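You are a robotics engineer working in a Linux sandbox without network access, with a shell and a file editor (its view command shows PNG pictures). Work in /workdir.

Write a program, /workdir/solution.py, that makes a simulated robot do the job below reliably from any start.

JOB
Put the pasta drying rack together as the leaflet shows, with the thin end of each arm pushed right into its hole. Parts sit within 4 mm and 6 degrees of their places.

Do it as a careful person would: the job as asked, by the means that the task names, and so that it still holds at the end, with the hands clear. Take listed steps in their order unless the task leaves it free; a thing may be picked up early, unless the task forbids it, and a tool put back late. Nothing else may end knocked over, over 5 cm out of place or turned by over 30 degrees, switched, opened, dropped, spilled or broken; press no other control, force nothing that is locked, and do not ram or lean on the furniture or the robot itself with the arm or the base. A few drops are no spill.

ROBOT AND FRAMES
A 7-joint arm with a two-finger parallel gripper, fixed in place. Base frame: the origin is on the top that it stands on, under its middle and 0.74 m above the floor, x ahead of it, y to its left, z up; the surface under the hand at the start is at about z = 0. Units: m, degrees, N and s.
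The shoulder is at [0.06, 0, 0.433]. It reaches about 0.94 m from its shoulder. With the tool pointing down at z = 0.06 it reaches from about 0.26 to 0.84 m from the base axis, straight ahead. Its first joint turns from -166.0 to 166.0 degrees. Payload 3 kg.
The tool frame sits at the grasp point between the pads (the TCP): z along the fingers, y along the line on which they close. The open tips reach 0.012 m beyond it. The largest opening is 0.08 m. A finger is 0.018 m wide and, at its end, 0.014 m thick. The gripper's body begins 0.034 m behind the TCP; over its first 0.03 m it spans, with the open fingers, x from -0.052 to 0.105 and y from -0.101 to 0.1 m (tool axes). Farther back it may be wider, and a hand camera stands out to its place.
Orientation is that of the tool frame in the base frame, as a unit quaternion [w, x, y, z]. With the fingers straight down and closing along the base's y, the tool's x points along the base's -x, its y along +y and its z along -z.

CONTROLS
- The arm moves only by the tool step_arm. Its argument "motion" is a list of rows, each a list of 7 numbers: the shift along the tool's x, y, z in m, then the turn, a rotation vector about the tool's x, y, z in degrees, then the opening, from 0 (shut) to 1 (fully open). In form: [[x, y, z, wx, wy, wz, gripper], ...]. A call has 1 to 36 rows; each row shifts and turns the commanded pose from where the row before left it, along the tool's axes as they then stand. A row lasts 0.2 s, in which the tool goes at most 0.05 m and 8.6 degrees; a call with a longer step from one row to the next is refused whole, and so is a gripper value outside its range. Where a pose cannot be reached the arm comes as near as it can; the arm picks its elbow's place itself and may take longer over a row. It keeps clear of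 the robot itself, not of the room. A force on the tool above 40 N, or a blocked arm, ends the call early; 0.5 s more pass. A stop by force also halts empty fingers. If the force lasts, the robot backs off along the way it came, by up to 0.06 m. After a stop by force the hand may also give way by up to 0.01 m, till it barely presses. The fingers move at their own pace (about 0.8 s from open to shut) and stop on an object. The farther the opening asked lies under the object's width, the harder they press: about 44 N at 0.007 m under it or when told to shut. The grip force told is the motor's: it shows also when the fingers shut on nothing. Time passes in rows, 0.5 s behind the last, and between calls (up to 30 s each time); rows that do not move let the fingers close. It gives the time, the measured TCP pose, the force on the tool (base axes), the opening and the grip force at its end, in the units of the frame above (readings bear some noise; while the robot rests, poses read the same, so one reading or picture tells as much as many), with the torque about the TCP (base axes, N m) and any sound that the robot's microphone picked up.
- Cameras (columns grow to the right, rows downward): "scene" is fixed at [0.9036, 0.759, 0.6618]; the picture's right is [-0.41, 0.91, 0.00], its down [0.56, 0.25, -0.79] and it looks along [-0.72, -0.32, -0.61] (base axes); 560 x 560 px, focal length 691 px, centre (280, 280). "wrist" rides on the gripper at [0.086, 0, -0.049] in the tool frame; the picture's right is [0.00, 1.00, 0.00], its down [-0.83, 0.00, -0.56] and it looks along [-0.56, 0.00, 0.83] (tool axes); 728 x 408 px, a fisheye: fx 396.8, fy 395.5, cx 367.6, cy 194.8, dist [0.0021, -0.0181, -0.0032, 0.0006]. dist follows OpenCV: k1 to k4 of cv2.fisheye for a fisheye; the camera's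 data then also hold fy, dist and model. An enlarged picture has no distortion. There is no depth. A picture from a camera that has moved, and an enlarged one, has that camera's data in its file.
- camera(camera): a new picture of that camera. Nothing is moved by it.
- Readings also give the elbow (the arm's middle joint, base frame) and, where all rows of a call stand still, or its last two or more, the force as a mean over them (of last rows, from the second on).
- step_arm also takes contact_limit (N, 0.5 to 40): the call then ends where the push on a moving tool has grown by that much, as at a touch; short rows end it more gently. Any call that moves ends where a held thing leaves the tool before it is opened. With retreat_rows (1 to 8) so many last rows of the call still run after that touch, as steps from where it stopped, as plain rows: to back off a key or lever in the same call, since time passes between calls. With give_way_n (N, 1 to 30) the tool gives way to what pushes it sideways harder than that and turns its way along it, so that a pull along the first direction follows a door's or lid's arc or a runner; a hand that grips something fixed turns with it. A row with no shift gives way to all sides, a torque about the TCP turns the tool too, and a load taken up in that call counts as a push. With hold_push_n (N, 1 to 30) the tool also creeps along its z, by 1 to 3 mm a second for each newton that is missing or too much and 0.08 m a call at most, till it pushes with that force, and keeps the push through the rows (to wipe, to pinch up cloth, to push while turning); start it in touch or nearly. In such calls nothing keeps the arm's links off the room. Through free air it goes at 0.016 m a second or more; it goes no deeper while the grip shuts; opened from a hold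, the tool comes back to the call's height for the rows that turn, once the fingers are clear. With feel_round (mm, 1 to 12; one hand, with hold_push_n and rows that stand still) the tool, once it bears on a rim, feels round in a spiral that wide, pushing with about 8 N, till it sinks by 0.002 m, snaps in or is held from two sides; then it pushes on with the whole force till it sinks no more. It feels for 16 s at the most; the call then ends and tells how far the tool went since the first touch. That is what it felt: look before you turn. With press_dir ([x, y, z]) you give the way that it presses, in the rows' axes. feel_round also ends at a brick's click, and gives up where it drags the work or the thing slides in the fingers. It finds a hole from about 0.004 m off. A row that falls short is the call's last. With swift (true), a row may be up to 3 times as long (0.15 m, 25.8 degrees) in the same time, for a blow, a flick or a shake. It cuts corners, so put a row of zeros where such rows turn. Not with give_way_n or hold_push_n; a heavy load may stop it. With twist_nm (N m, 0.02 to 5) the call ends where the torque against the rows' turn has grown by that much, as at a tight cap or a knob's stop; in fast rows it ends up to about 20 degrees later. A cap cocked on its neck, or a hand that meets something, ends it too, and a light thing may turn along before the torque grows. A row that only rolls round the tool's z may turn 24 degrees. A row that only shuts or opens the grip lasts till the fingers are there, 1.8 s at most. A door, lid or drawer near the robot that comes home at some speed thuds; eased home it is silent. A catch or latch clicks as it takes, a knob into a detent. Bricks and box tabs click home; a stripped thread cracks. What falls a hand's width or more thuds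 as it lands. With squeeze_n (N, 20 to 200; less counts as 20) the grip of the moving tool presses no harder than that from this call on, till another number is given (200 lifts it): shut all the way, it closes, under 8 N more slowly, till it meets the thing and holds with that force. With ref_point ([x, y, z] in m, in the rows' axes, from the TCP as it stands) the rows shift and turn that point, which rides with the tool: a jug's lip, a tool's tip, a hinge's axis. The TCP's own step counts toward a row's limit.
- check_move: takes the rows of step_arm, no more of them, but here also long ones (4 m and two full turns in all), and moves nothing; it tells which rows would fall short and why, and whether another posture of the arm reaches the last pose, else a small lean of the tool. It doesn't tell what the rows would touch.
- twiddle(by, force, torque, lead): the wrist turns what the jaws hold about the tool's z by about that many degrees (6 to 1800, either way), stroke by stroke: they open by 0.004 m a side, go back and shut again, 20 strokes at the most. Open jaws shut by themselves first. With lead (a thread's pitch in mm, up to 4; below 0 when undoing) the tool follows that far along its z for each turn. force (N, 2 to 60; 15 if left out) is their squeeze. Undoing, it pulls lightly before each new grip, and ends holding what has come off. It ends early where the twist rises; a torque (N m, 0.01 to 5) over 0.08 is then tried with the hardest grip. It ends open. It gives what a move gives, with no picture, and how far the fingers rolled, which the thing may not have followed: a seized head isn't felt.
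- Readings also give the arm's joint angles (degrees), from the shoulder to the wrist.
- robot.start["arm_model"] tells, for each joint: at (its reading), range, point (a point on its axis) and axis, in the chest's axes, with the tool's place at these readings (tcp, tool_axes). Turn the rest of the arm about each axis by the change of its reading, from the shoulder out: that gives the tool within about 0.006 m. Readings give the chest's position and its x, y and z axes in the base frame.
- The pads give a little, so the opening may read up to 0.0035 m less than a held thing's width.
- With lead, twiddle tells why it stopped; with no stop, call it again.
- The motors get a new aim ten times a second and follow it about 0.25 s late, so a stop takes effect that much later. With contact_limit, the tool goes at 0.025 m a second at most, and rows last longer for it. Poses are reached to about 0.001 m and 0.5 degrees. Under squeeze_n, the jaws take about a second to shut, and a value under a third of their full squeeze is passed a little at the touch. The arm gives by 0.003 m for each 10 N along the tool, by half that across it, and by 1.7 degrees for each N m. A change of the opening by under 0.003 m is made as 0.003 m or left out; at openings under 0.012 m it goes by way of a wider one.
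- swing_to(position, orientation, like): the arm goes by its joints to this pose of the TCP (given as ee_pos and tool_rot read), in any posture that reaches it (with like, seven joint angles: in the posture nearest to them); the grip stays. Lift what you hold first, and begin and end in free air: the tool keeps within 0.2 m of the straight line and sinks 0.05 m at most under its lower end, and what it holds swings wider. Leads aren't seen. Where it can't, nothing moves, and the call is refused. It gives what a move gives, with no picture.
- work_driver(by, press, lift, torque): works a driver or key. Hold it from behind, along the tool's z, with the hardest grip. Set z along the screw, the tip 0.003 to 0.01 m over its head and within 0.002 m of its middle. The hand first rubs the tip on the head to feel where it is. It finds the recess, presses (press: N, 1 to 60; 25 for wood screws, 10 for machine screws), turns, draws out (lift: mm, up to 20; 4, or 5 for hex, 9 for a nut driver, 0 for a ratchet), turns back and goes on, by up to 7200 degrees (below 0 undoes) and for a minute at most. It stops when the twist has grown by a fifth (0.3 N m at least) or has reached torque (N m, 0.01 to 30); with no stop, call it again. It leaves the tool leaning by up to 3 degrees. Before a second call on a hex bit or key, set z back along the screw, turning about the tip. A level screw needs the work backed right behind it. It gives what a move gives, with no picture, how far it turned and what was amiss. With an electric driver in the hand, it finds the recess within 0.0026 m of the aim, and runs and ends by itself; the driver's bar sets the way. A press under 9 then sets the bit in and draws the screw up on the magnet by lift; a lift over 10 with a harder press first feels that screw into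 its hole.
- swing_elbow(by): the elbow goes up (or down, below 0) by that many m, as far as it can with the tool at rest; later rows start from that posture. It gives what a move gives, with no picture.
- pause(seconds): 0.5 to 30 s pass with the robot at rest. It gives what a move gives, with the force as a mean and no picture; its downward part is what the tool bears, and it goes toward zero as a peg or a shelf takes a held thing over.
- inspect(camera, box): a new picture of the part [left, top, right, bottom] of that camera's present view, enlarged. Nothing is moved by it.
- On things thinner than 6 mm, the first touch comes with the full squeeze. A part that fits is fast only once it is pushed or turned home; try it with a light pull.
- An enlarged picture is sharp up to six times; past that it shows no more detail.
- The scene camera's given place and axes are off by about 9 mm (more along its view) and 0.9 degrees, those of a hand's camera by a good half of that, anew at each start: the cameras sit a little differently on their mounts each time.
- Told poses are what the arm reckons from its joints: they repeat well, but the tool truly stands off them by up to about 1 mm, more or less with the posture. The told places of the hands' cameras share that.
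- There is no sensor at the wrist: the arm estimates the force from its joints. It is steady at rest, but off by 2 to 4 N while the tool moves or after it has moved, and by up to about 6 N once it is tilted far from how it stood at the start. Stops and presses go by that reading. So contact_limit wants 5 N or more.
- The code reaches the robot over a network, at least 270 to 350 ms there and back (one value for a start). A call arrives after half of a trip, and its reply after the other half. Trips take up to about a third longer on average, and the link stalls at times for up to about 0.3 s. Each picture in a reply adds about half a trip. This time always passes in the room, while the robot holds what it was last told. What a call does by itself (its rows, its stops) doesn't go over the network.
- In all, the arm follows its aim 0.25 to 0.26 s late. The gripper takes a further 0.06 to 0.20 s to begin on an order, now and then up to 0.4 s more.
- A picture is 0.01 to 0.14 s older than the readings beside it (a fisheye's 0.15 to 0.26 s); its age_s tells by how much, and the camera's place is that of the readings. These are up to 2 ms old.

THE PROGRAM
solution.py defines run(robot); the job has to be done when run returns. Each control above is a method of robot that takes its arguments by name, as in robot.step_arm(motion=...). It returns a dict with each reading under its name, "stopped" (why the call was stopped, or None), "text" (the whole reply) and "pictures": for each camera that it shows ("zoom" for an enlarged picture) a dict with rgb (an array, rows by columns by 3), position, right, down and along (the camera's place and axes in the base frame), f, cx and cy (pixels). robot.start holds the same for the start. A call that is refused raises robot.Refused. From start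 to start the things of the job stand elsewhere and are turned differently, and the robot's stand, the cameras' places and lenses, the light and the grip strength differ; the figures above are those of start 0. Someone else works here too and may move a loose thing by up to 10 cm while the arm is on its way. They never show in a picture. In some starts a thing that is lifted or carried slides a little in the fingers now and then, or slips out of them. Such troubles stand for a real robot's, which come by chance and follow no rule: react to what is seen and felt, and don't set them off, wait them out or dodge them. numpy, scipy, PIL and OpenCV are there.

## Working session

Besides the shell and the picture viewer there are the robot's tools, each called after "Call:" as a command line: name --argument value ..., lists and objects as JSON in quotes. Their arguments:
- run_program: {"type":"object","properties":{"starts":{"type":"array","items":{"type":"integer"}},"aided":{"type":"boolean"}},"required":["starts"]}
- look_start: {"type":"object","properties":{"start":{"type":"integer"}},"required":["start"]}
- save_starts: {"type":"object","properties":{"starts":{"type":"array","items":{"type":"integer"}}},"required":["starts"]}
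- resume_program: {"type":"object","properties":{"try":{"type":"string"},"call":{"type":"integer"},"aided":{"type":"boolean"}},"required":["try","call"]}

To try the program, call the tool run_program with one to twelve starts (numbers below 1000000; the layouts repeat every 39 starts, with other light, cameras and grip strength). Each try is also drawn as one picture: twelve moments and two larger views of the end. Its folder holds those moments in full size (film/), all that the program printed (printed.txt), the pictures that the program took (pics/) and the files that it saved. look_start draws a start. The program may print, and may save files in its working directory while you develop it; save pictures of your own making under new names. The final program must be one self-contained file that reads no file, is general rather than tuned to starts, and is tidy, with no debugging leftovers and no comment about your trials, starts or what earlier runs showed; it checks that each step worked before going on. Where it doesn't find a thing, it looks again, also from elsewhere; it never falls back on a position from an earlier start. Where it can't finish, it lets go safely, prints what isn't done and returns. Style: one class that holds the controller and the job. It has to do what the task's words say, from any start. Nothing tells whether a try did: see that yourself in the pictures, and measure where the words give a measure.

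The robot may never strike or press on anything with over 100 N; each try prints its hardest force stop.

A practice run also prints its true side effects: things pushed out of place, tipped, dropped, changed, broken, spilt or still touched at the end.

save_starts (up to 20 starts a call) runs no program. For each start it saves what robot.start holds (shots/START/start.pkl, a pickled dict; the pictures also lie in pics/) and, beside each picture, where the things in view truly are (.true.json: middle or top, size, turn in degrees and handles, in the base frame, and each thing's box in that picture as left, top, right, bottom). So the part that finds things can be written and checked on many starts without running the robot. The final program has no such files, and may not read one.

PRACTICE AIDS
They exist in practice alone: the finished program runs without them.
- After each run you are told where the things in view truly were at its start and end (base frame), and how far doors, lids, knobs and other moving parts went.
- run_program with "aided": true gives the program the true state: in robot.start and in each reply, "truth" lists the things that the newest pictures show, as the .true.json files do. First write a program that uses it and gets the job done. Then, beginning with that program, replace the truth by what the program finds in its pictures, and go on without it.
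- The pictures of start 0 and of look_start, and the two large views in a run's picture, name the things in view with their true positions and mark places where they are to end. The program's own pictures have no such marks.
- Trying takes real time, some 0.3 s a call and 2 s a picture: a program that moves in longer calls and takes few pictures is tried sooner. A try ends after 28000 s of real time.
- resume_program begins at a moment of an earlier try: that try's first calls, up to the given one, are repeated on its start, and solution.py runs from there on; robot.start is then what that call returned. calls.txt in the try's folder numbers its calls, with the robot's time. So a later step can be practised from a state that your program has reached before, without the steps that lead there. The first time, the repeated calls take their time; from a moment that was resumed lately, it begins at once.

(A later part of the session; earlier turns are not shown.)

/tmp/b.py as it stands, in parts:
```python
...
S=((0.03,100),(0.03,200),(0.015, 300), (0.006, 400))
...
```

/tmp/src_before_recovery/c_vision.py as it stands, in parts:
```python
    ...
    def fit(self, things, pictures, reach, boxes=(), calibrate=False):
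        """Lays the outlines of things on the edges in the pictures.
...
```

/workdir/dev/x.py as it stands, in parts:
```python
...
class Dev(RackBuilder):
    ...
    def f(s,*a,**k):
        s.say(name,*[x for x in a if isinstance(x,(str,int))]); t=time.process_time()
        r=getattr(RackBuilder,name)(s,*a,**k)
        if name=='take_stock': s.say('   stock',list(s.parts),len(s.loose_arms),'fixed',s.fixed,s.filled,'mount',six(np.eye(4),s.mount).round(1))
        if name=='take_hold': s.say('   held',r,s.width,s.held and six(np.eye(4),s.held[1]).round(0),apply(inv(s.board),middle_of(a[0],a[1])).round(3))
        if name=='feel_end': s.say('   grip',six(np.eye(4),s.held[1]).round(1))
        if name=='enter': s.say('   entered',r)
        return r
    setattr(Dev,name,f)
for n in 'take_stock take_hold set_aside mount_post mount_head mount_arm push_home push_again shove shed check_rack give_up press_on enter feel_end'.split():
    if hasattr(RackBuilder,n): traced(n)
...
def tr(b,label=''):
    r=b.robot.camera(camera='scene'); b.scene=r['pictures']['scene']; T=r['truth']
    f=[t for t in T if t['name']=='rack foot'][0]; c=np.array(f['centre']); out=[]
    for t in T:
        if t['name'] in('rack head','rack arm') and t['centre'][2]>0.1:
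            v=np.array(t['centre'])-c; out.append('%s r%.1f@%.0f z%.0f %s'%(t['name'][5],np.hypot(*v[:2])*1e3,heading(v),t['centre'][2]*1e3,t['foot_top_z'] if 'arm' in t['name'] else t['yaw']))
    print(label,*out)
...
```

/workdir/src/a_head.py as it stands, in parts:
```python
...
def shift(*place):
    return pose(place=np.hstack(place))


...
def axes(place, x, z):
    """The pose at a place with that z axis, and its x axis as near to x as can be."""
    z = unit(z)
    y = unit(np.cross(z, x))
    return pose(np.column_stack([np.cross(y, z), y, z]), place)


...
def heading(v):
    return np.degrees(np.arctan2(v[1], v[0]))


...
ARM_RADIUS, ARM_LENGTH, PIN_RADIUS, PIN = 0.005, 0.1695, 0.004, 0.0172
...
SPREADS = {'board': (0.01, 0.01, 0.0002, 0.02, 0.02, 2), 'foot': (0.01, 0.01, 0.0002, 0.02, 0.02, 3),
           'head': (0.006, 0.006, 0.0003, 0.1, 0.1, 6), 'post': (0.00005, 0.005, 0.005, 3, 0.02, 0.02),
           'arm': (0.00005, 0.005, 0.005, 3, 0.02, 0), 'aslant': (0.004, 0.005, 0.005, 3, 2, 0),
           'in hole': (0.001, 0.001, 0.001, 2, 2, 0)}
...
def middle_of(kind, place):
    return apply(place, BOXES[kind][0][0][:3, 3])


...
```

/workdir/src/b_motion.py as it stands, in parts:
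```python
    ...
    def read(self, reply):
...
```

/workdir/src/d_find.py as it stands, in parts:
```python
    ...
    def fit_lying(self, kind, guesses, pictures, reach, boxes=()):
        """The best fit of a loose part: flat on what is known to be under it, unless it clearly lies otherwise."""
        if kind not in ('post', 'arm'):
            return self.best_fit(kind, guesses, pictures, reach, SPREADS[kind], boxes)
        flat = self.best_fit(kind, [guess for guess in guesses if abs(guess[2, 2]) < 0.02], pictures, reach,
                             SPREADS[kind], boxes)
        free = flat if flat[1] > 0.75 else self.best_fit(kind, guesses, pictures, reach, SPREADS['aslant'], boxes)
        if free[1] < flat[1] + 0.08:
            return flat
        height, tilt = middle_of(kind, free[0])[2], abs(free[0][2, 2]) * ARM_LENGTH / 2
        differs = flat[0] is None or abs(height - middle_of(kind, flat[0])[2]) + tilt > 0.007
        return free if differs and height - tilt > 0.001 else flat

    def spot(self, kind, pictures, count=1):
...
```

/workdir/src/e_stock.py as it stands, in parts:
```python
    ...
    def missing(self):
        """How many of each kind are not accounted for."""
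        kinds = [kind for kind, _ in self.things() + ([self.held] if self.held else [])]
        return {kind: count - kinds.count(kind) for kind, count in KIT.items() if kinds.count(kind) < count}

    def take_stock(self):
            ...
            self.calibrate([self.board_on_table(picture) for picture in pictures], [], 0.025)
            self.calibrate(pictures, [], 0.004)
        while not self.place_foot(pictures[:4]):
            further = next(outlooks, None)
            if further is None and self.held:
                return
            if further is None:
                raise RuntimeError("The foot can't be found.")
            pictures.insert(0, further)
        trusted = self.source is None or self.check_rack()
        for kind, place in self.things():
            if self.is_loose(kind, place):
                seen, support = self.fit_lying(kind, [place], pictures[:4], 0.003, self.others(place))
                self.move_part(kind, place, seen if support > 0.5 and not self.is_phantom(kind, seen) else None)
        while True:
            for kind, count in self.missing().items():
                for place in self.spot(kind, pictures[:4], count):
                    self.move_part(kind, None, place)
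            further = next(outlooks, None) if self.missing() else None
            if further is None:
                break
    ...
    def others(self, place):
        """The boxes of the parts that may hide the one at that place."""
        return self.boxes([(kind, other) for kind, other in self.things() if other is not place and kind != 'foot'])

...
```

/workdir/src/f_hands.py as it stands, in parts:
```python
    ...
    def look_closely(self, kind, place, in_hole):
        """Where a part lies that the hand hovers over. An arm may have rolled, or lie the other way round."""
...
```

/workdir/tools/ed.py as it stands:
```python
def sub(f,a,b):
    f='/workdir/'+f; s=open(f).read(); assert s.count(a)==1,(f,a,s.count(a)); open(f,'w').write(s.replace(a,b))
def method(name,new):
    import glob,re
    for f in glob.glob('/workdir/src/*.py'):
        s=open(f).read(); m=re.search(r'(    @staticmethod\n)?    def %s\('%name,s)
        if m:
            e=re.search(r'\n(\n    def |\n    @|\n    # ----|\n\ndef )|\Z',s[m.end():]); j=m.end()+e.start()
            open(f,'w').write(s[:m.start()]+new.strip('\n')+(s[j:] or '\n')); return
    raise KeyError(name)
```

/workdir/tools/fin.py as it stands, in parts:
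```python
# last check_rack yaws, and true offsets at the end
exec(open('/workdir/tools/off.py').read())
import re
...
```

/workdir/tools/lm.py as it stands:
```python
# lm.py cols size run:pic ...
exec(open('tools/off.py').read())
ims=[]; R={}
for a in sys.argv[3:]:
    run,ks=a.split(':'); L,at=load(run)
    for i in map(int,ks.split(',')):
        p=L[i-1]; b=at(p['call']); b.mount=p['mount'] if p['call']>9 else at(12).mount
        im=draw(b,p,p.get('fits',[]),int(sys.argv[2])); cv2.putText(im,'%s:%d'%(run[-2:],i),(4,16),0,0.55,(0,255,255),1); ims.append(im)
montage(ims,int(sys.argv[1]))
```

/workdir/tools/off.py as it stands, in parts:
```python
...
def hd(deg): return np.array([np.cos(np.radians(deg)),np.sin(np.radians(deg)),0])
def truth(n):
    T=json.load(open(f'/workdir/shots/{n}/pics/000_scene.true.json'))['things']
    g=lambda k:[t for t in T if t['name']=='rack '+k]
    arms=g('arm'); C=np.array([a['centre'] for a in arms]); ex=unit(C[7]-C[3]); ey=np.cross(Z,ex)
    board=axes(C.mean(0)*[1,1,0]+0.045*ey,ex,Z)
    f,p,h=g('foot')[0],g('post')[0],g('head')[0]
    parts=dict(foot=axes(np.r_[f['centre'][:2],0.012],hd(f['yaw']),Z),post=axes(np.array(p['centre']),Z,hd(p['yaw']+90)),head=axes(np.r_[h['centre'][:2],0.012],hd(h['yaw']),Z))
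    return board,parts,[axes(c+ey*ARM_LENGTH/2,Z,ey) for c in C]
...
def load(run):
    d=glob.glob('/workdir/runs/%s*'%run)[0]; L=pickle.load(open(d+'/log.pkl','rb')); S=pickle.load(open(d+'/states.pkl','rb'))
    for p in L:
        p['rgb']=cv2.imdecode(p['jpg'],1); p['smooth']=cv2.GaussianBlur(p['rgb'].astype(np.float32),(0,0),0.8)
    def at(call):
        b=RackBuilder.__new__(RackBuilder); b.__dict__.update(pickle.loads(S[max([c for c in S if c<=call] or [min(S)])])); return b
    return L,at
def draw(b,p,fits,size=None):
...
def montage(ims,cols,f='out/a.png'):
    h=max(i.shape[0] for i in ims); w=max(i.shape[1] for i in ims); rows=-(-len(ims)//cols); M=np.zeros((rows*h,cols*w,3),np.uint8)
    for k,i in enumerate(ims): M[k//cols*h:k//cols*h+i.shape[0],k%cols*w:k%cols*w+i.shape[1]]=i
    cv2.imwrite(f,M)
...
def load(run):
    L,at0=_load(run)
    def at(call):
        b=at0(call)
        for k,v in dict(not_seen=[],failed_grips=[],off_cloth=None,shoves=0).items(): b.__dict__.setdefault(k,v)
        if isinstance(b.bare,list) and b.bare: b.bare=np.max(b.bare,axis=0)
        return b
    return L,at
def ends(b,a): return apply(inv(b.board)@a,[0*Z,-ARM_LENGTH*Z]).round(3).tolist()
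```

View /workdir/out/a.png

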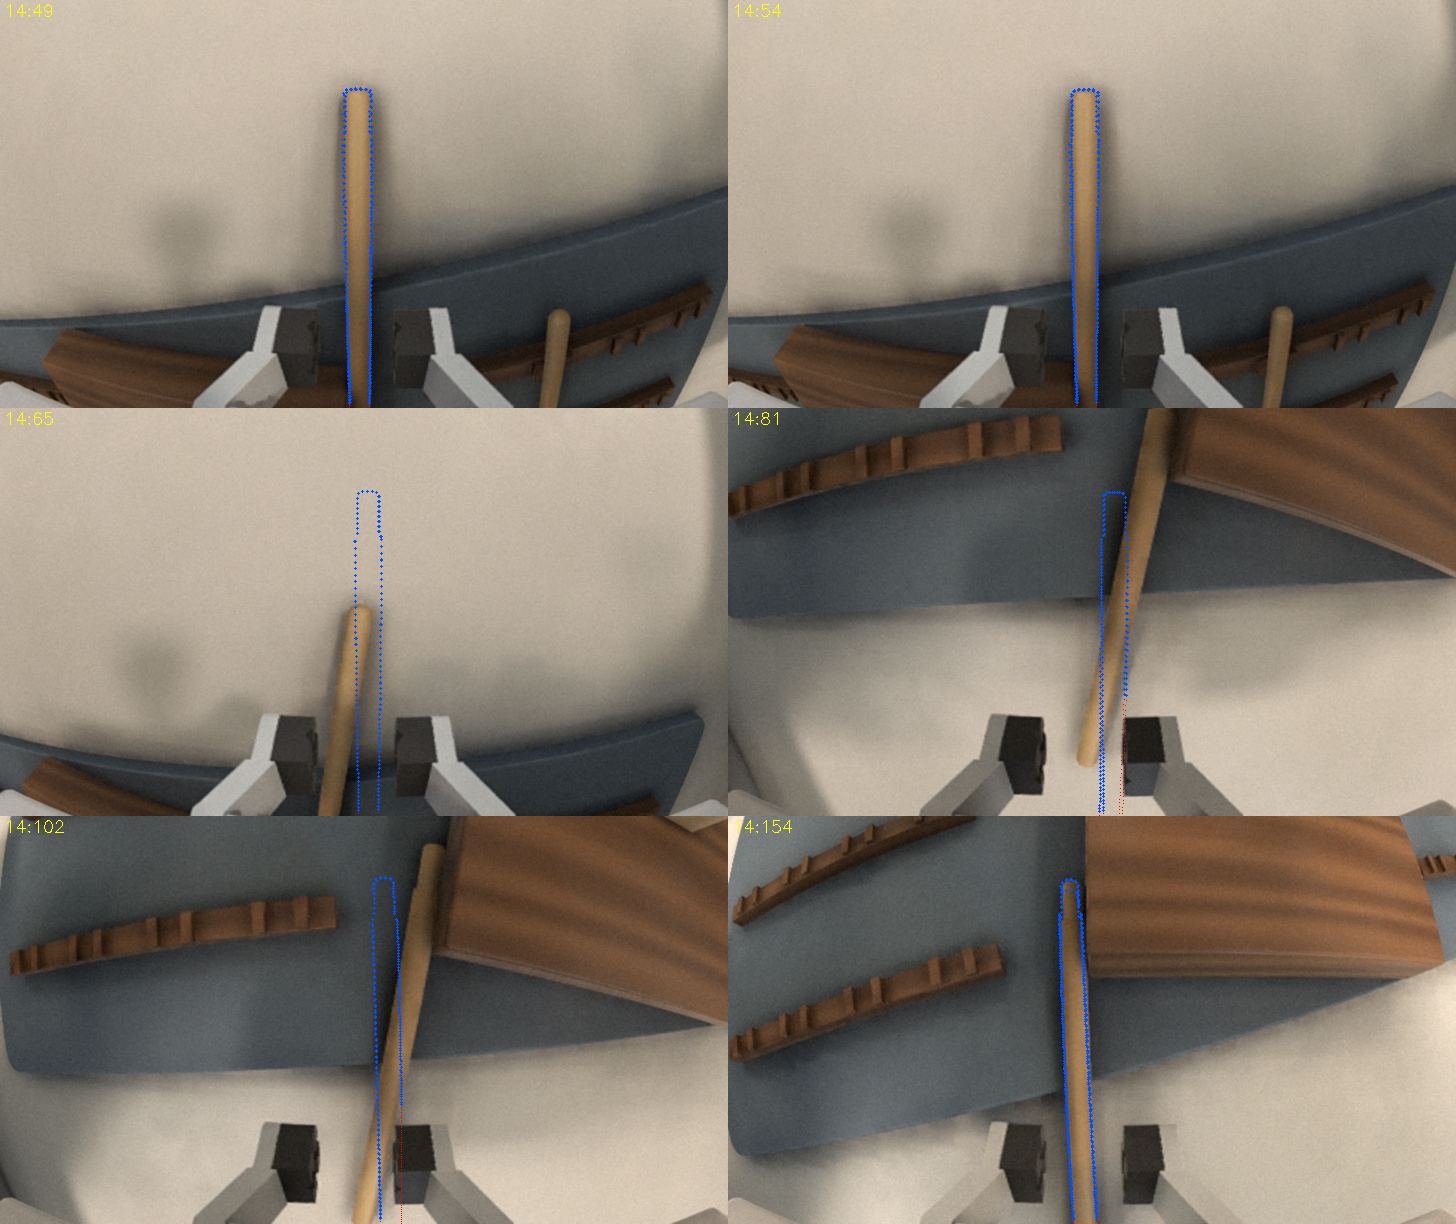

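```bash
cd /workdir; cat > /tmp/t7.py <<'E'
exec(open('tools/off.py').read())
L,at=load('046_start114')
def desc(b,a): return None if a is None else (ends(b,a))
b=at(245); print([desc(b,a) for a in b.loose_arms]); 
true=axes(np.array([0.399,0.115,0.017]),Z,hd(77))@shift(Z*ARM_LENGTH/2); print('true',desc(b,true))
bf=b.best_fit
def spy(kind,g,*a,**k):
    r=bf(kind,g,*a,**k); print('   bf',len(g),a[2],desc(b,r[0]),round(r[1],2)); return r
b.best_fit=spy
p=L[48]; b.mount=p['mount']; b.picture=lambda:p
arm=min(b.loose_arms,key=lambda a:np.linalg.norm(middle_of('arm',a)-middle_of('arm',true)))
try: b.look_closely('arm',arm,False)
except RuntimeError as e: print(e)
for k in (35,36,37,49,54,65,81,102,154):
    p=L[k-1]; r=b.fit([('arm',true,SPREADS['arm'])],[p],0.003,b.others(arm))[0]; print(k,desc(b,r[0]),r[1:])
ims=[draw(b,L[k-1],[('arm',true),('arm',arm)]) for k in (35,36,37,49)]
montage(ims,2)
E
python3 /tmp/t7.py
```

```text
[[[-0.189, 0.04, 0.029], [-0.189, -0.13, 0.029]], [[-0.126, -0.232, 0.004], [-0.088, -0.069, 0.03]]]
true [[-0.088, -0.069, 0.017], [-0.126, -0.234, 0.017]]
   bf 2 (5e-05, 0.005, 0.005, 3, 0.02, 0) [[-0.127, -0.234, 0.017], [-0.087, -0.069, 0.017]] 0.55
   bf 14 (0.004, 0.005, 0.005, 3, 2, 0) [[-0.088, -0.069, 0.027], [-0.127, -0.232, 0.002]] 0.8
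   bf 0 (5e-05, 0.005, 0.005, 3, 0.02, 0) None 0
   bf 22 (0.004, 0.005, 0.005, 3, 2, 0) [[-0.088, -0.069, 0.03], [-0.127, -0.232, 0.0]] 0.84
The arm isn't where it was.
35 [[-0.09, -0.07, 0.017], [-0.125, -0.236, 0.017]] (np.float64(0.6784262721462593), np.float64(51.0))
36 [[-0.085, -0.068, 0.017], [-0.129, -0.231, 0.017]] (np.float64(0.6645697715354951), np.float64(79.0))
37 [[-0.088, -0.069, 0.017], [-0.126, -0.234, 0.017]] (np.float64(0.0), 30)
49 [[-0.088, -0.069, 0.017], [-0.127, -0.234, 0.017]] (np.float64(0.6341914776641862), np.float64(130.0))
54 [[-0.088, -0.069, 0.017], [-0.127, -0.234, 0.017]] (np.float64(0.684171472330454), np.float64(130.0))
65 [[-0.089, -0.07, 0.017], [-0.127, -0.235, 0.017]] (np.float64(0.6559798838543439), np.float64(75.0))
81 [[-0.086, -0.069, 0.017], [-0.128, -0.233, 0.017]] (np.float64(0.5625308488085639), np.float64(155.0))
102 [[-0.086, -0.066, 0.017], [-0.127, -0.231, 0.017]] (np.float64(0.6800730018976373), np.float64(140.0))
154 [[-0.087, -0.067, 0.017], [-0.126, -0.232, 0.017]] (np.float64(0.7047543947327413), np.float64(133.0))
```

View /workdir/out/a.png

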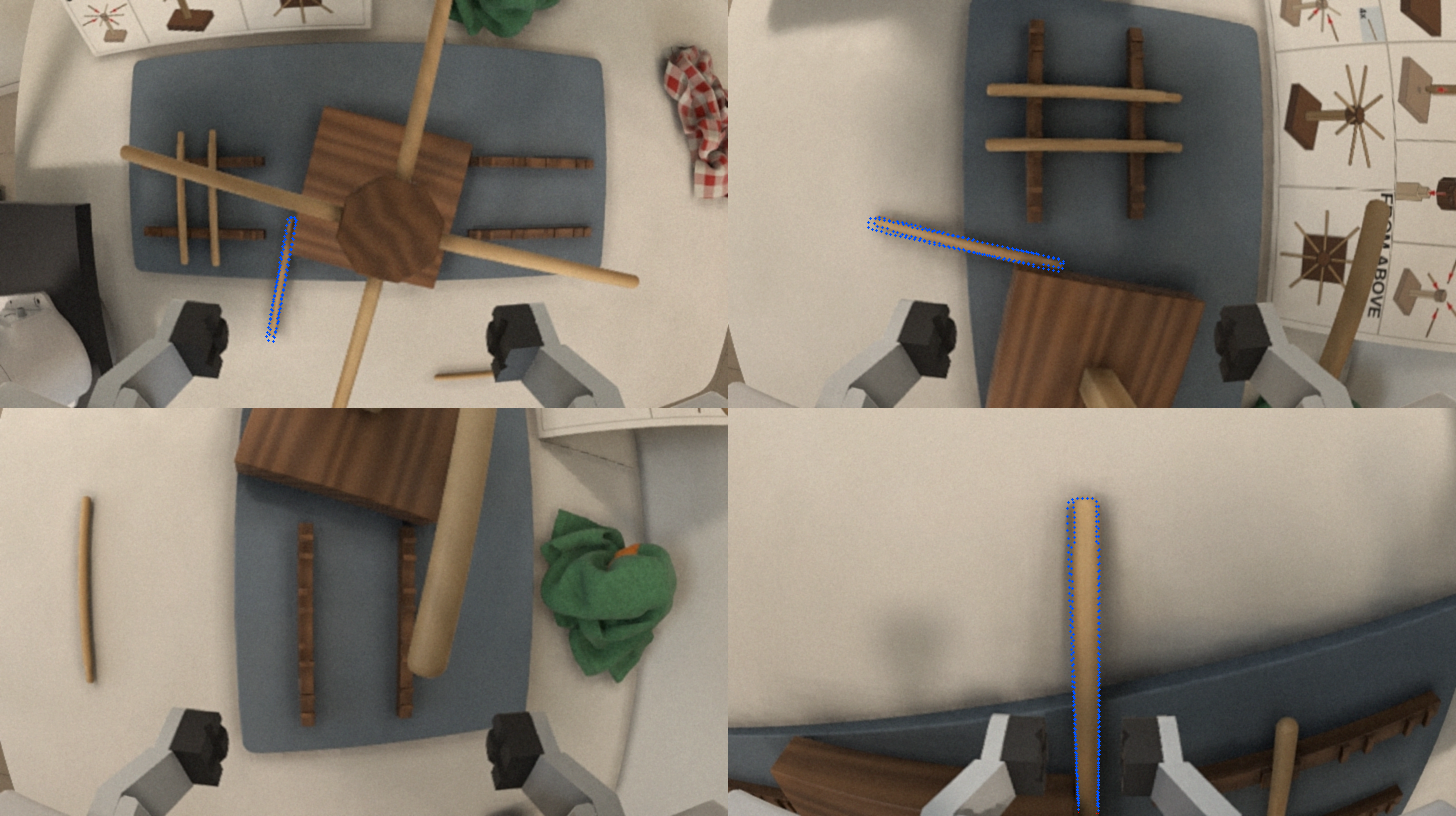

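```bash
cd /workdir; cat > /tmp/e3.py <<'E'
exec(open('tools/ed.py').read())
sub('src/d_find.py',"""        return free if differs and height - tilt > 0.001 else flat
""","""        sunk = max(0, ARM_RADIUS + tilt - height)
        return (shift(sunk * Z) @ free[0], free[1]) if differs and sunk < (0.004 if flat[1] > 0.5 else 0.009) else flat
""")
sub('src/e_stock.py',"""            pictures.insert(0, further)
        if fresh:
""","""            pictures.insert(0, further)
        if self.missing():
            self.not_seen = []
        if fresh:
""")
E
python3 /tmp/e3.py; python3 /tmp/t7.py | head -8; grep -n -A32 "enter 5" runs/046_start112/trace.txt | cut -c1-170
```

```text
[[[-0.189, 0.04, 0.029], [-0.189, -0.13, 0.029]], [[-0.126, -0.232, 0.004], [-0.088, -0.069, 0.03]]]
true [[-0.088, -0.069, 0.017], [-0.126, -0.234, 0.017]]
   bf 2 (5e-05, 0.005, 0.005, 3, 0.02, 0) [[-0.127, -0.234, 0.017], [-0.087, -0.069, 0.017]] 0.55
   bf 14 (0.004, 0.005, 0.005, 3, 2, 0) [[-0.088, -0.069, 0.027], [-0.127, -0.232, 0.002]] 0.8
   bf 0 (5e-05, 0.005, 0.005, 3, 0.02, 0) None 0
   bf 22 (0.004, 0.005, 0.005, 3, 2, 0) [[-0.088, -0.072, 0.031], [-0.127, -0.234, -0.001]] 0.85
35 [[-0.09, -0.07, 0.017], [-0.127, -0.236, 0.017]] (np.float64(0.4184566654590008), 30)
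36 [[-0.085, -0.069, 0.017], [-0.129, -0.233, 0.017]] (np.float64(0.6034716092485432), np.float64(38.0))
154:[235 551s p49] enter 5 0 0
155-[238 559s p50]    fit measure_head head 1.94 [ 0.7 -0.6  0.  -0.  -0.  -1.8]
156-[238 559s p50]    depth 7.7 tip vs rest [ -0.5   0.1 -10.4]
157-[238 559s p50]    entered True
158-[238 559s p50] push_home 5
159-[240 565s p51]    fit measure_head head 0.00 [-0.  0.  0. -0.  0. -0.]
160-[240 565s p51]    depth 0.0 tip vs rest [-0.1  0.3  5.1]
161-[242 570s p52]    fit measure_head head 0.00 [ 0.  0.  0.  0. -0.  0.]
162-[242 570s p52]    depth 0.0 tip vs rest [0.6 0.2 7. ]
163-[244 574s p53]    fit measure_head head 0.00 [ 0.  0.  0. -0. -0.  0.]
164-[244 574s p53]    depth 0.0 tip vs rest [0.2 0.1 8.8]
165-[247 579s p54]    fit measure_head head 1.92 [ 0.  0.  0. -0.  0.  0.]
166-[247 579s p54]    arm 5 out 0.0 yaw 0.1 sup 0.98 twist -0.3
167-[247 579s p54]    plan [ 0.23 -0.3 ]>7
168-[247 579s p54] take_hold arm
169-[251 590s p55]    fit look_closely arm 0.00 [ 0. 25.  0.  0. -0.  0.]
170-[251 590s p55]    fit look_closely arm 0.00 [ 0. 25.  0.  0. -0.  0.]
171-[251 590s p55] SETBACK The arm isn't where it was.
172-[251 590s p55] take_stock
173-[265 617s p58] check_rack
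174-[269 624s p59]    fit measure_head head 1.25 [-0. -0.  0. -0.  0. -0.]
175-[269 624s p59]    arm 0 out 0.0 yaw 0.5 sup 0.99 twist -0.3
176-[269 624s p59]    arm 1 out 0.0 yaw 0.1 sup 0.98 twist -0.3
177-[269 624s p59]    arm 2 out 0.0 yaw 0.1 sup 0.98 twist -0.3
178-[269 624s p59]    arm 3 out 0.0 yaw -0.8 sup 0.96 twist -0.3
179-[269 624s p59]    arm 4 out 0.0 yaw -0.6 sup 0.99 twist -0.3
180-[269 624s p59]    arm 5 out 0.0 yaw -0.2 sup 0.97 twist -0.3
181-[269 624s p59]    arm 6 out 0.0 yaw -2.1 sup 0.95 twist -0.3
182-[269 624s p59]    fit take_stock arm 0.00 [ 0.  0.  0.  0. -0.  0.]
183-[269 624s p59]    fit take_stock arm 0.00 [ 0.  0.  0.  0. -0.  0.]
184-[269 624s p59]    stock ['foot', 'post', 'head'] 1 fixed {'head', 'post'} {0, 1, 2, 3, 4, 5, 6} mount [ 0.8 -4.5  8.9 -0.6  0.2  0.1]
185-[269 624s p59]    plan [ 0.14 -0.31]>7
186-[269 624s p59] take_hold arm
```

```bash
cd /workdir; python3 tools/lm.py 3 330 046_start112:50,51,52,53,54,55; python3 - <<'E'
import pickle
T=pickle.load(open('/workdir/runs/046_start112/truth.pkl','rb'))
last=None
for n,k,t in T:
    a=[(c,y) for nm,c,y in t if nm=='rack arm' and c[2]<0.02]
    if a and a!=last: print(n,k,a); last=a
E
```

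```text
76 step_arm [([0.774, 0.009, 0.006], -45.0)]
78 step_arm [([0.774, 0.009, 0.005], -45.0)]
249 swing_to [([0.703, -0.014, 0.005], -77.0)]
250 pause [([0.689, -0.017, 0.005], -77.0)]
280 step_arm [([0.689, -0.017, 0.005], -78.0)]
```

View /workdir/out/a.png

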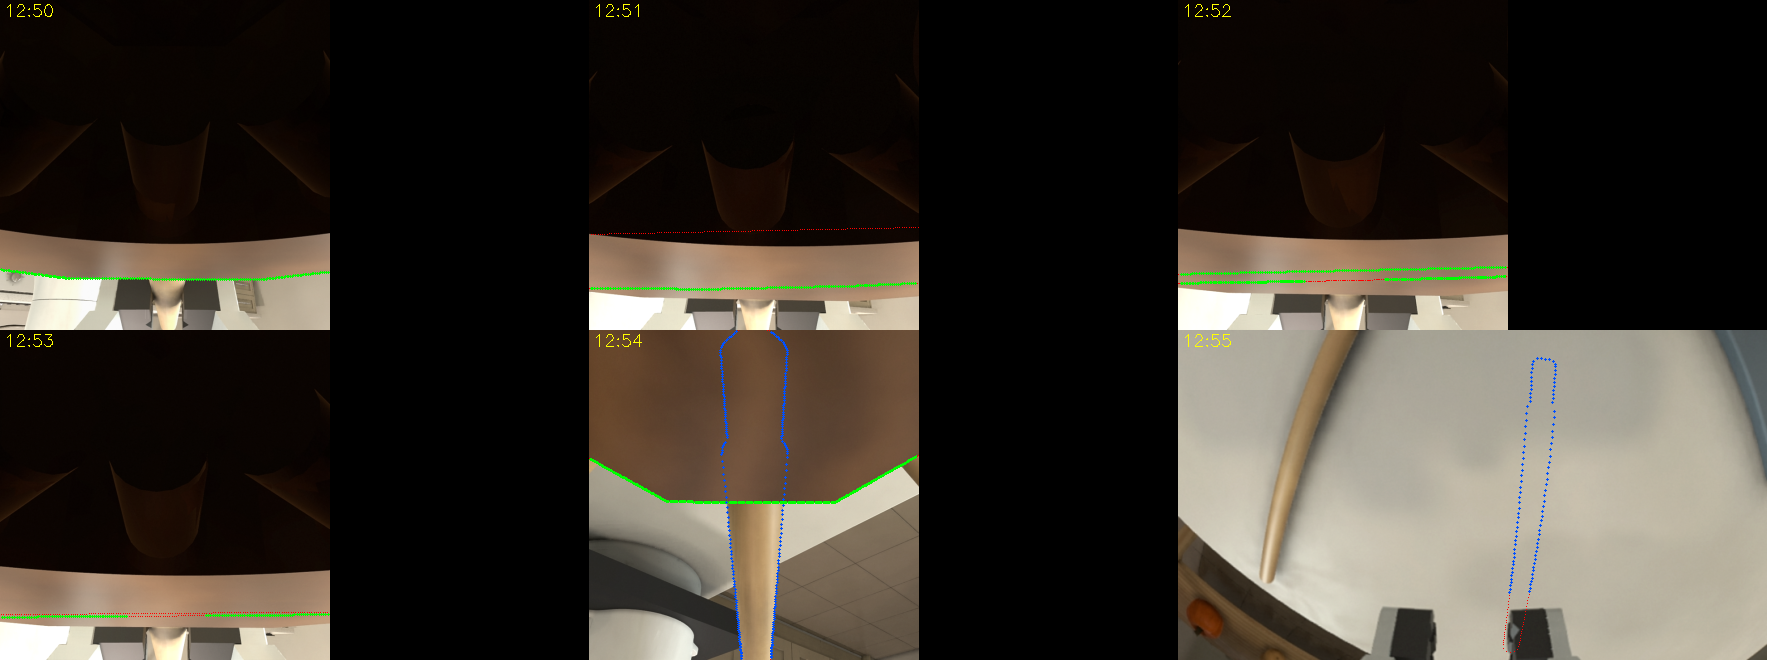

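```bash
cd /workdir; for f in runs/0{29,31,34,38,39,43,46}_*/trace.txt; do grep -H -B6 -A1 "slipped out" $f | grep "held True\|held thing\|slipped\|mount_\|set_aside\|enter" | cut -c1-190 | sed 's/stop the held thing left the tool; the commanded pose is now the measured o//; s/runs.//; s/.trace.txt//'; done | grep -v "^--" | cut -c1-150
```

```text
031_start57-[16 43s p5]    held True 0.0257 [19.  0. 14.  0. 66.  0.] [-0.17  0.1   0.03]
031_start57-[17 45s p5]    stop stopped in row 5: the held thing left the tool; the commanded pose is  z 77.7 F [-2.4, -0.5, 0.5] w 0.0 
031_start57:[17 45s p5] SETBACK The post slipped out of the fingers.
031_start61-[153 364s p38]    held True 0.0089 [62.  0. 24.  0. 72.  0.] [ 0.23 -0.04  0.03]
031_start61-[154 366s p38] mount_arm
031_start61-[156 370s p38]     z 304.6 F [0.0, 1.1, -0.6] w 0.0 ['heard: thud']
031_start61:[156 370s p38] SETBACK The arm slipped out of the fingers.
031_start62-[146 359s p35]    held True 0.0087 [62.  0. 30.  0. 72.  0.] [ 0.14 -0.34  0.01]
031_start62-[147 361s p35] mount_arm
031_start62-[149 366s p35]     z 340.1 F [-0.4, 1.6, -0.7] w 0.0 ['heard: thud']
031_start62:[149 366s p35] SETBACK The arm slipped out of the fingers.
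031_start67-[71 172s p16]    held True 0.0086 [84.  0. 24.  0. 80.  0.] [-0.24 -0.04  0.03]
031_start67-[72 174s p16] set_aside
031_start67-[74 183s p16]     z 86.2 F [0.9, -1.1, -0.8] w 0.0 
031_start67:[74 183s p16] SETBACK The arm slipped out of the fingers.
034_start77-[39 89s p9]    held True 0.0578 [  0.   0.  31. 180.   0.   0.] [0.1  0.09 0.04]
034_start77-[40 91s p9]    stop stopped in row 6: the held thing left the tool; the commanded pose is  z 111.8 F [-0.1, 0.8, -1.8] w 0.0167 
034_start77:[40 91s p9] SETBACK The head slipped out of the fingers.
034_start77-[216 562s p52]    held True 0.0087 [ 65.   0.  -2.   0. 100.   0.] [-0.28 -0.04  0.03]
034_start77-[217 564s p52] mount_arm
034_start77-[218 566s p52]     z 115.4 F [1.0, 0.6, -1.8] w 0.0 
034_start77:[218 566s p52] SETBACK The arm slipped out of the fingers.
034_start84-[57 160s p13]    held True 0.0084 [154.   0.  37.   0.  80.   0.] [ 0.28 -0.04  0.03]
034_start84-[58 162s p13] set_aside
034_start84-[59 169s p13]     z 171.2 F [1.4, -1.1, 2.3] w 0.0 
034_start84:[59 169s p13] SETBACK The arm slipped out of the fingers.
034_start85-[210 529s p52]     z 351.1 F [-5.9, -1.8, 0.2] w 0.0 
034_start85:[210 529s p52] SETBACK The arm slipped out of the fingers.
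038_start88-[45 109s p9]    held True 0.0578 [  0.   0.  31. 180.   0.   0.] [0.11 0.1  0.04]
038_start88-[46 111s p9]    stop stopped in row 6: the held thing left the tool; the commanded pose is  z 111.4 F [0.1, -1.1, -0.6] w 0.0008 
038_start88:[46 111s p9] SETBACK The head slipped out of the fingers.
039_start101-[120 327s p26]    held True 0.0086 [62.  0. 23.  0. 72.  0.] [ 0.15 -0.04  0.03]
039_start101-[121 329s p26] mount_arm
039_start101-[122 330s p26]     z 85.9 F [-0.8, -1.1, 0.6] w 0.0 
039_start101:[122 330s p26] SETBACK The arm slipped out of the fingers.
039_start101-[163 439s p36]    held True 0.0086 [62.  0. 27.  0. 72.  0.] [ 0.15 -0.04  0.03]
039_start101-[164 440s p36]    stop stopped in row 5: the held thing left the tool; the commanded pose is  z 88.9 F [-0.2, -0.1, -0.6] w 0.0 
039_start101:[164 440s p36] SETBACK The arm slipped out of the fingers.
039_start104-[220 600s p46]    held True 0.0085 [63.  0. 31.  0. 72.  0.] [-0.23 -0.34  0.01]
039_start104-[221 602s p46] mount_arm
039_start104-[222 604s p46]     z 204.5 F [-3.2, 0.9, -0.8] w 0.0 ['heard: thud']
039_start104:[222 604s p46] SETBACK The arm slipped out of the fingers.
039_start104-[243 660s p51]    held True 0.0086 [62.  0. 31.  0. 72.  0.] [-0.23 -0.25  0.01]
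039_start104-[244 662s p51]    stop stopped in row 4: the held thing left the tool; the commanded pose is  z 57.3 F [-2.8, -1.6, -0.6] w 0.0 
039_start104:[244 662s p51] SETBACK The arm slipped out of the fingers.
039_start104-[312 829s p68]    held True 0.0086 [62.  0. 31.  0. 72.  0.] [-0.04 -0.3   0.01]
039_start104-[313 830s p68] mount_arm
039_start104-[315 835s p68]     z 304.3 F [-1.9, 0.4, -1.4] w 0.0 ['heard: thud']
039_start104:[315 835s p68] SETBACK The arm slipped out of the fingers.
039_start96-[182 474s p48]    held True 0.0086 [ 65.   0.  -8.   0. 100.   0.] [ 0.19 -0.05  0.03]
039_start96-[183 475s p48] mount_arm
039_start96-[184 478s p48]     z 246.0 F [1.2, -0.5, -0.1] w 0.0 ['heard: thud']
039_start96:[184 478s p48] SETBACK The arm slipped out of the fingers.
039_start98-[75 197s p17]    held True 0.0084 [83.  0. 25.  0. 80.  0.] [-0.23 -0.04  0.03]
039_start98-[76 199s p17] set_aside
039_start98-[78 209s p17]     z 87.1 F [0.4, -2.7, 0.4] w 0.0 
039_start98:[78 209s p17] SETBACK The arm slipped out of the fingers.
043_start13-[86 251s p22]    held True 0.058 [  0.   0.  31. 180.   0.  -0.] [0.06 0.1  0.04]
043_start13-[87 253s p22]    stop stopped in row 6: the held thing left the tool; the commanded pose is  z 112.3 F [0.2, -1.9, -0.3] w 0.03 
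043_start13:[87 253s p22] SETBACK The head slipped out of the fingers.
043_start13-[229 683s p66]    held True 0.0088 [-21.   0.   1. 154.   0. -93.] [-0.28 -0.05  0.03]
043_start13-[230 684s p66]    stop stopped in row 5: the held thing left the tool; the commanded pose is  z 85.2 F [-0.3, -1.6, -0.9] w 0.0 
043_start13:[230 684s p66] SETBACK The arm slipped out of the fingers.
043_start13-[276 842s p81]    held True 0.0088 [-75.   0. -28. 154.   0. -92.] [-0.14 -0.05  0.03]
043_start13-[277 844s p81]    stop stopped in row 5: the held thing left the tool; the commanded pose is  z 94.4 F [0.7, -0.5, -2.1] w 0.0 
043_start13:[277 844s p81] SETBACK The arm slipped out of the fingers.
043_start22-[205 558s p48]    held True 0.044 None [ 0.12 -0.02  0.06]
043_start22-[210 569s p49]    held True 0.0257 [19.  0. 14.  0. 66.  0.] [ 0.12 -0.02  0.06]
043_start22-[211 571s p49]    stop stopped in row 5: the held thing left the tool; the commanded pose is  z 111.8 F [-0.6, 0.2, -0.9] w 0.0 
043_start22:[211 571s p49] SETBACK The post slipped out of the fingers.
043_start22-[563 1730s p162]    held True 0.009 [62.  0. 23.  0. 72.  0.] [-0.23 -0.05  0.03]
043_start22-[564 1733s p162]    stop stopped in row 5: the held thing left the tool; the commanded pose is  z 86.0 F [-0.4, 0.2, -0.6] w 0.0 
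043_start22:[564 1733s p162] SETBACK The arm slipped out of the fingers.
043_start9-[83 231s p18]    held True 0.0084 [154.   0.  37.   0.  80.   0.] [ 0.28 -0.04  0.03]
043_start9-[84 233s p18] set_aside
043_start9-[86 245s p18]     z 237.9 F [-0.2, -0.7, 0.8] w 0.0 
043_start9:[86 245s p18] SETBACK The arm slipped out of the fingers.
046_start114-[172 413s p34]    held True 0.0091 [62.  0. 23.  0. 72.  0.] [-0.14 -0.04  0.03]
046_start114-[173 414s p34] mount_arm
046_start114-[174 420s p34]     z 52.6 F [-0.2, 2.0, -1.4] w 0.0 
046_start114:[174 420s p34] SETBACK The arm slipped out of the fingers.
```

```bash
cd /workdir; cat > /tmp/t8.py <<'E'
exec(open('/workdir/tools/off.py').read())
import re
rows=[]
for run in sorted(sum([glob.glob('runs/%s*'%a) for a in ('034','038','039','046')],[])):
    T=open(run+'/trace.txt').read()
    for c in T.split('check_rack')[1:]:
        c=c.split('push_again')[0].split('take_hold')[0]
        m=re.findall(r'\[(\d+) .*arm (\d) out (-?[\d.]+) yaw (-?[\d.]+) sup [\d.]+ twist (-?[\d.]+)',c)
        if len(m)==8: break
    else: continue
    call=int(m[0][0]); S=pickle.load(open(run+'/states.pkl','rb')); st=pickle.loads(S[max(k for k in S if k<=call)]); foot=st['parts']['foot']
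    tr=[t for t in pickle.load(open(run+'/truth.pkl','rb')) if t[0]<=call+3 and sum(x[0]=='rack arm' and x[1][2]>0.2 for x in t[2])==8]
    if not tr: continue
    tr=tr[-1][2]; f=[t for t in tr if t[0]=='rack foot'][0]; h=[t for t in tr if t[0]=='rack head'][0]
    A=np.array([t[1] for t in tr if t[0]=='rack arm'])-f[1]; y0=heading(foot[:3,0])
    ang=np.degrees(np.arctan2(A[:,1],A[:,0]))-y0; hole=np.round(ang/45).astype(int); a=ang-45*hole; hole%=8
    for (_,k,out,yaw,tw) in m:
        i=list(hole).index(int(k)); rows.append((run[5:],int(k),float(yaw),float(tw),np.radians(a[i])*97,np.hypot(*A[i,:2])*1e3,A[i,2]*1e3+29))
R=np.array([r[1:] for r in rows]); print(len(R)/8)
X_=np.c_[R[:,1],R[:,2]]; c=np.linalg.lstsq(X_,R[:,3],rcond=None)[0]; print('coef',c,'res',np.std(R[:,3]-X_@c))
for r in sorted(rows,key=lambda r:-max(abs(r[2]),abs(0.8*r[2]+r[3]),abs(r[4])/1.7))[:36]: print(r[0],r[1],'yaw %.1f tw %.1f side %.1f r %.1f z %.0f'%r[2:])
print(np.unique(R[:,5].round(),return_counts=True))
E
python3 /tmp/t8.py; cat shots/0/pics/000_scene.true.json | head -c 1500
```

```text
33.0
coef [1.303 1.073] res 0.5174130794698825
039_start102 0 yaw 3.4 tw -0.0 side 5.4 r 97.5 z 262
039_start103 0 yaw -2.4 tw -0.0 side -3.6 r 98.0 z 262
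046_start113 2 yaw -2.2 tw -0.3 side -3.8 r 97.4 z 262
046_start112 6 yaw -2.2 tw -0.3 side -3.1 r 98.0 z 262
046_start120 4 yaw -1.9 tw -0.5 side -3.5 r 98.2 z 262
046_start120 6 yaw -1.8 tw -0.5 side -3.5 r 98.2 z 262
039_start104 7 yaw 2.0 tw -0.0 side 2.5 r 98.3 z 262
039_start106 0 yaw 2.0 tw -0.0 side 2.0 r 97.9 z 262
038_start90 5 yaw -1.9 tw 0.1 side -2.8 r 99.1 z 262
038_start86 7 yaw 1.7 tw 0.3 side 3.2 r 97.9 z 262
038_start89 0 yaw 1.8 tw -0.2 side 0.8 r 97.7 z 262
039_start105 1 yaw -1.8 tw -0.0 side -2.3 r 97.6 z 262
039_start106 3 yaw 1.8 tw -0.0 side 2.5 r 98.4 z 262
046_start116 2 yaw -1.8 tw 0.0 side -2.0 r 97.0 z 262
046_start119 5 yaw 1.4 tw 0.0 side 3.0 r 98.3 z 262
039_start102 3 yaw -1.7 tw -0.0 side -2.2 r 98.0 z 262
046_start115 0 yaw 1.7 tw 0.2 side 2.0 r 98.4 z 262
039_start102 7 yaw 1.5 tw -0.0 side 2.8 r 97.3 z 262
046_start117 5 yaw 1.3 tw -0.1 side 2.7 r 98.6 z 262
046_start110 4 yaw 1.6 tw -0.2 side 2.4 r 98.4 z 262
038_start87 5 yaw 1.5 tw 0.3 side 1.8 r 98.0 z 262
039_start103 7 yaw 1.5 tw -0.0 side 1.9 r 98.4 z 262
038_start91 1 yaw -1.4 tw 0.2 side -1.1 r 97.6 z 262
038_start92 0 yaw 1.4 tw -0.1 side 1.5 r 98.2 z 262
038_start95 5 yaw 1.4 tw -0.4 side 1.1 r 97.6 z 262
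046_start116 5 yaw 1.4 tw 0.0 side 1.9 r 98.4 z 262
038_start88 2 yaw -0.9 tw -0.2 side -2.3 r 97.5 z 262
046_start120 5 yaw -0.9 tw -0.5 side -2.2 r 97.7 z 262
039_start100 3 yaw 0.9 tw 0.6 side 1.9 r 96.9 z 262
038_start94 6 yaw -1.3 tw -0.0 side -0.9 r 97.6 z 262
038_start97 4 yaw -1.3 tw -0.1 side -1.7 r 98.1 z 262
039_start100 5 yaw -1.3 tw 0.6 side -0.9 r 98.3 z 262
039_start100 6 yaw -1.3 tw 0.6 side -1.6 r 98.0 z 262
046_start111 0 yaw 1.3 tw -0.2 side 1.1 r 97.0 z 262
046_start114 2 yaw -1.3 tw -0.1 side -1.5 r 98.2 z 262
046_start117 1 yaw -1.1 tw -0.1 side -2.2 r 98.2 z 262
(array([262., 263., 264.]), array([262,   1,   1]))
{"time_s": 0.0, "things": [{"name": "rack foot", "centre": [0.246, 0.516, 0.029], "size": [0.176, 0.176, 0.034], "yaw": -130.0, "tilt": 0, "foot_top_z": [0.012, 0.046], "box": [215, 262, 392, 397]}, {"name": "rack post", "centre": [0.003, 0.489, 0.025], "size": [0.026, 0.026, 0.228], "yaw": 136.0, "tilt": 90, "foot_top_z": [0.012, 0.038], "box": [306, 190, 381, 273]}, {"name": "rack head", "centre": [0.133, 0.633, 0.036], "size": [0.058, 0.058, 0.047], "yaw": -167.0, "tilt": 0, "foot_top_z": [0.012, 0.059], "box": [385, 267, 431, 319]}, {"name": "rack arm", "centre": [0.13, 0.406, 0.029], "size": [0.17, 0.01, 0.01], "yaw": -43.0, "tilt": 7, "foot_top_z": [0.023, 0.035], "box": [208, 242, 313, 273]}, {"name": "rack arm", "centre": [0.1, 0.373, 0.029], "size": [0.17, 0.01, 0.01], "yaw": -43.0, "tilt": 7, "foot_top_z": [0.023, 0.035], "box": [198, 227, 301, 256]}, {"name": "rack arm", "centre": [0.069, 0.34, 0.029], "size": [0.17, 0.01, 0.01], "yaw": -43.0, "tilt": 7, "foot_top_z": [0.023, 0.035], "box": [189, 213, 289, 240]}, {"name": "rack arm", "centre": [0.038, 0.307, 0.029], "size": [0.17, 0.01, 0.01], "yaw": -43.0, "tilt": 7, "foot_top_z":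 [0.023, 0.035], "box": [180, 199, 278, 226]}, {"name": "rack arm", "centre": [0.328, 0.618, 0.029], "size": [0.17, 0.01, 0.01], "yaw": -43.0, "tilt": 7, "foot_top_z": [0.023, 0.035], "box": [289, 365, 414, 412]}, {"name": "rack arm", "centre": [0.359, 0.651, 0.029], "size": [0.17, 0.01, 0.01], "yaw": -43.0, "tilt": 7, "foot_top_z": [0.02
```

```bash
cd /workdir; python3 - <<'E'
import re,glob
for run in sorted(glob.glob('runs/046*')+glob.glob('runs/039*')):
    T=open(run+'/trace.txt').read(); H={}
    for h,y in re.findall(r'arm (\d) out -?[\d.]+ yaw (-?[\d.]+) sup (?:0\.[6-9]|1\.)',T): H.setdefault(h,[]).append(y)
    print(run[5:],' | '.join('%s: %s'%(h,' '.join(v[:1]+v[1:][-3:])) for h,v in H.items()))
E
```

```text
039_start100 2: 0.4 0.5 | 4: -0.6 -1.2 | 6: -0.7 -1.3 | 0: 0.0 0.0 | 1: 0.2 0.0 | 3: 1.0 0.9 | 5: -0.3 -1.3 | 7: -0.5 -0.5
039_start101 2: 0.6 0.8 0.2 1.1 | 6: 0.1 0.2 0.8 0.0 | 4: 0.1 0.1 0.4 | 0: -0.4 -1.0 | 5: 0.0 0.1 | 3: -0.3 0.1 | 1: 0.1 0.1 | 7: 0.4 0.4
039_start102 2: 0.4 -0.5 -0.2 | 0: 1.2 3.4 -0.2 0.1 | 6: 0.7 1.2 1.0 | 4: 0.0 -0.6 -0.6 | 3: -0.6 -1.7 -1.5 | 7: 0.0 1.5 1.4 | 1: -0.1 -0.1 0.2 | 5: 0.5 0.5 0.2
039_start103 2: 0.8 0.5 0.8 | 6: 0.7 1.1 0.9 | 0: -0.5 -2.4 0.1 0.1 | 4: -0.1 0.2 0.2 | 3: -0.2 -0.0 0.3 | 7: 0.3 1.5 1.3 | 1: -0.4 -0.2 -0.2 | 5: 0.1 0.1 0.0
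039_start104 6: 0.1 -0.8 0.1 -0.2 | 2: -0.0 0.7 -0.2 -0.1 | 4: 0.1 0.2 -0.9 -1.1 | 0: 0.2 -0.0 0.9 1.1 | 3: 0.2 0.6 -0.8 -0.9 | 1: 0.2 0.5 0.3 0.6 | 7: 0.9 2.0 0.1 0.1 | 5: 0.4 0.3 0.5
039_start105 2: 0.5 0.3 0.5 | 6: -0.3 -0.3 -0.5 | 4: -0.1 -0.7 -0.6 | 0: 0.0 0.6 0.4 | 1: -0.2 -1.8 -0.7 -0.7 | 3: 0.4 -0.5 -0.3 | 5: 0.6 -0.1 -0.2 | 7: -0.3 -0.4 -0.6
039_start106 2: 0.5 0.9 1.1 1.0 | 6: 0.6 0.2 0.2 0.1 | 4: 0.6 0.2 0.2 0.2 | 0: 1.0 -0.1 -0.1 -0.1 | 5: -0.3 -1.0 -1.0 -1.1 | 1: 0.3 0.6 0.7 0.7 | 3: -0.1 2.0 0.7 0.7 | 7: -0.0 -0.1 -0.4 -0.4
039_start107 2: 0.7 0.0 | 6: -0.1 0.3 | 0: 0.0 -0.4 | 4: 0.3 0.4 | 5: 0.1 0.1 | 1: 0.6 0.2 | 3: 0.2 -0.1 | 7: 0.2 0.3
039_start108 2: -0.0 | 6: 0.3 | 4: 0.4 | 0: 0.1 | 3: 0.1 | 5: 0.6
039_start96 0: 0.5 -0.3 -0.3 -0.4 | 6: 0.7 3.0 3.0 3.0 | 4: -0.0 1.4 1.4 1.4 | 2: -0.1 0.1 0.1 0.1 | 1: -0.4 -0.5 -0.5 -0.5 | 3: 0.1 1.2 1.2 1.2 | 5: 0.4 0.4 0.4 0.4
039_start98 2: -0.1 -0.0 | 6: 0.1 -0.2 | 4: -0.2 -0.2 | 0: 0.3 1.0 | 3: 0.1 -0.2 | 5: 0.3 -0.2 | 7: 0.7 -0.1 | 1: -0.3 -0.4
039_start99 6: -0.4 -0.8 | 2: 0.4 0.5 | 0: 0.3 0.1 | 4: -0.0 0.1 | 3: -0.1 0.1 | 5: 0.7 0.9 | 7: 0.4 -0.1 | 1: 0.0 -0.1
046_start109 6: 0.4 -0.1 | 2: -0.0 0.3 | 4: 0.4 0.1 | 0: -0.2 -0.1 | 3: 0.8 0.8 | 5: 0.9 0.9 | 1: 0.0 0.3 | 7: -0.0 -0.0
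046_start110 6: 0.3 0.8 | 4: 1.0 1.6 | 2: 0.6 1.0 | 0: -0.4 -0.5 | 1: 0.4 0.2 | 3: 0.6 -0.2 | 5: 0.8 1.0 | 7: 0.0 -0.0
046_start111 2: -0.1 -0.3 | 4: -0.2 -1.2 | 6: -0.1 -0.5 | 0: 0.1 1.3 | 7: -0.1 0.2 | 1: 0.2 -0.2 | 3: 0.2 0.5 | 5: -0.1 0.0
046_start112 6: -0.7 -2.2 -0.1 -0.1 | 2: 0.2 0.1 0.2 0.2 | 4: -0.0 -0.6 -0.9 -1.1 | 0: 0.1 0.5 0.8 0.9 | 3: -0.2 -0.8 -1.0 -1.0 | 1: -0.2 0.1 0.3 0.5 | 5: 0.1 -0.2 -0.6 -0.7 | 7: 0.0 -0.1 -0.1
046_start113 2: -0.9 -2.2 0.0 0.1 | 6: 0.7 1.0 1.0 | 0: 0.3 0.1 0.0 | 4: -0.1 -0.0 0.0 | 1: 0.3 0.6 0.6 | 3: 0.3 -0.3 -0.3 | 5: 0.8 0.6 0.6 | 7: 0.3 0.3 0.4
046_start114 0: 0.8 1.2 1.3 0.9 | 2: -0.7 -1.4 -1.3 -1.3 | 4: -0.1 -0.5 -0.4 -0.3 | 6: 0.5 1.2 1.2 0.9 | 5: 0.6 0.5 0.6 0.6 | 7: 0.1 -0.1 -0.1 -0.5 | 3: -0.2 -0.1 -0.0 0.2 | 1: 0.5 0.4
046_start115 2: -0.2 -0.3 | 6: 0.2 0.5 | 4: -0.2 -0.1 | 0: 0.3 1.7 | 5: -1.2 -1.1 | 1: -0.0 -0.1 | 7: -0.1 0.2 | 3: -0.1 -0.1
046_start116 2: -0.2 -1.8 -0.5 -0.5 | 4: 0.1 -0.6 -0.4 | 6: -0.3 0.0 0.1 | 0: -0.1 0.1 -0.1 | 3: -0.3 -1.1 -1.0 | 7: -0.0 0.7 0.6 | 5: 0.5 1.4 1.6 | 1: 0.1 0.1 -0.2
046_start117 2: 0.5 0.6 | 6: -0.6 -0.6 | 4: -0.5 -0.8 | 0: 0.1 0.5 | 3: 0.1 0.2 | 5: 0.6 1.3 | 1: -0.0 -1.1 | 7: 0.3 0.3
046_start118 2: -0.2 -0.3 | 6: 0.5 0.6 | 4: -0.4 -1.1 | 0: -0.3 0.4 | 1: -0.7 -0.3 | 3: 0.7 0.0 | 5: 0.9 0.7 | 7: -0.3 -0.4
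046_start119 4: 0.4 0.6 | 2: -0.1 0.6 | 6: -0.3 -1.2 | 0: 0.5 0.5 | 1: 0.2 0.1 | 5: 0.3 1.4 | 3: 0.0 0.1 | 7: -0.1 -0.1
046_start120 2: 0.3 1.1 0.9 0.9 | 4: -1.3 -0.1 -0.1 -0.1 | 6: -0.4 -1.7 -0.6 -0.6 | 0: 0.6 0.9 0.9 1.0 | 3: -0.0 0.1 0.0 -0.1 | 5: 0.2 -0.9 -1.0 -1.0 | 1: -0.2 0.3 0.2 0.4 | 7: 0.2 0.2 0.3 0.4
```

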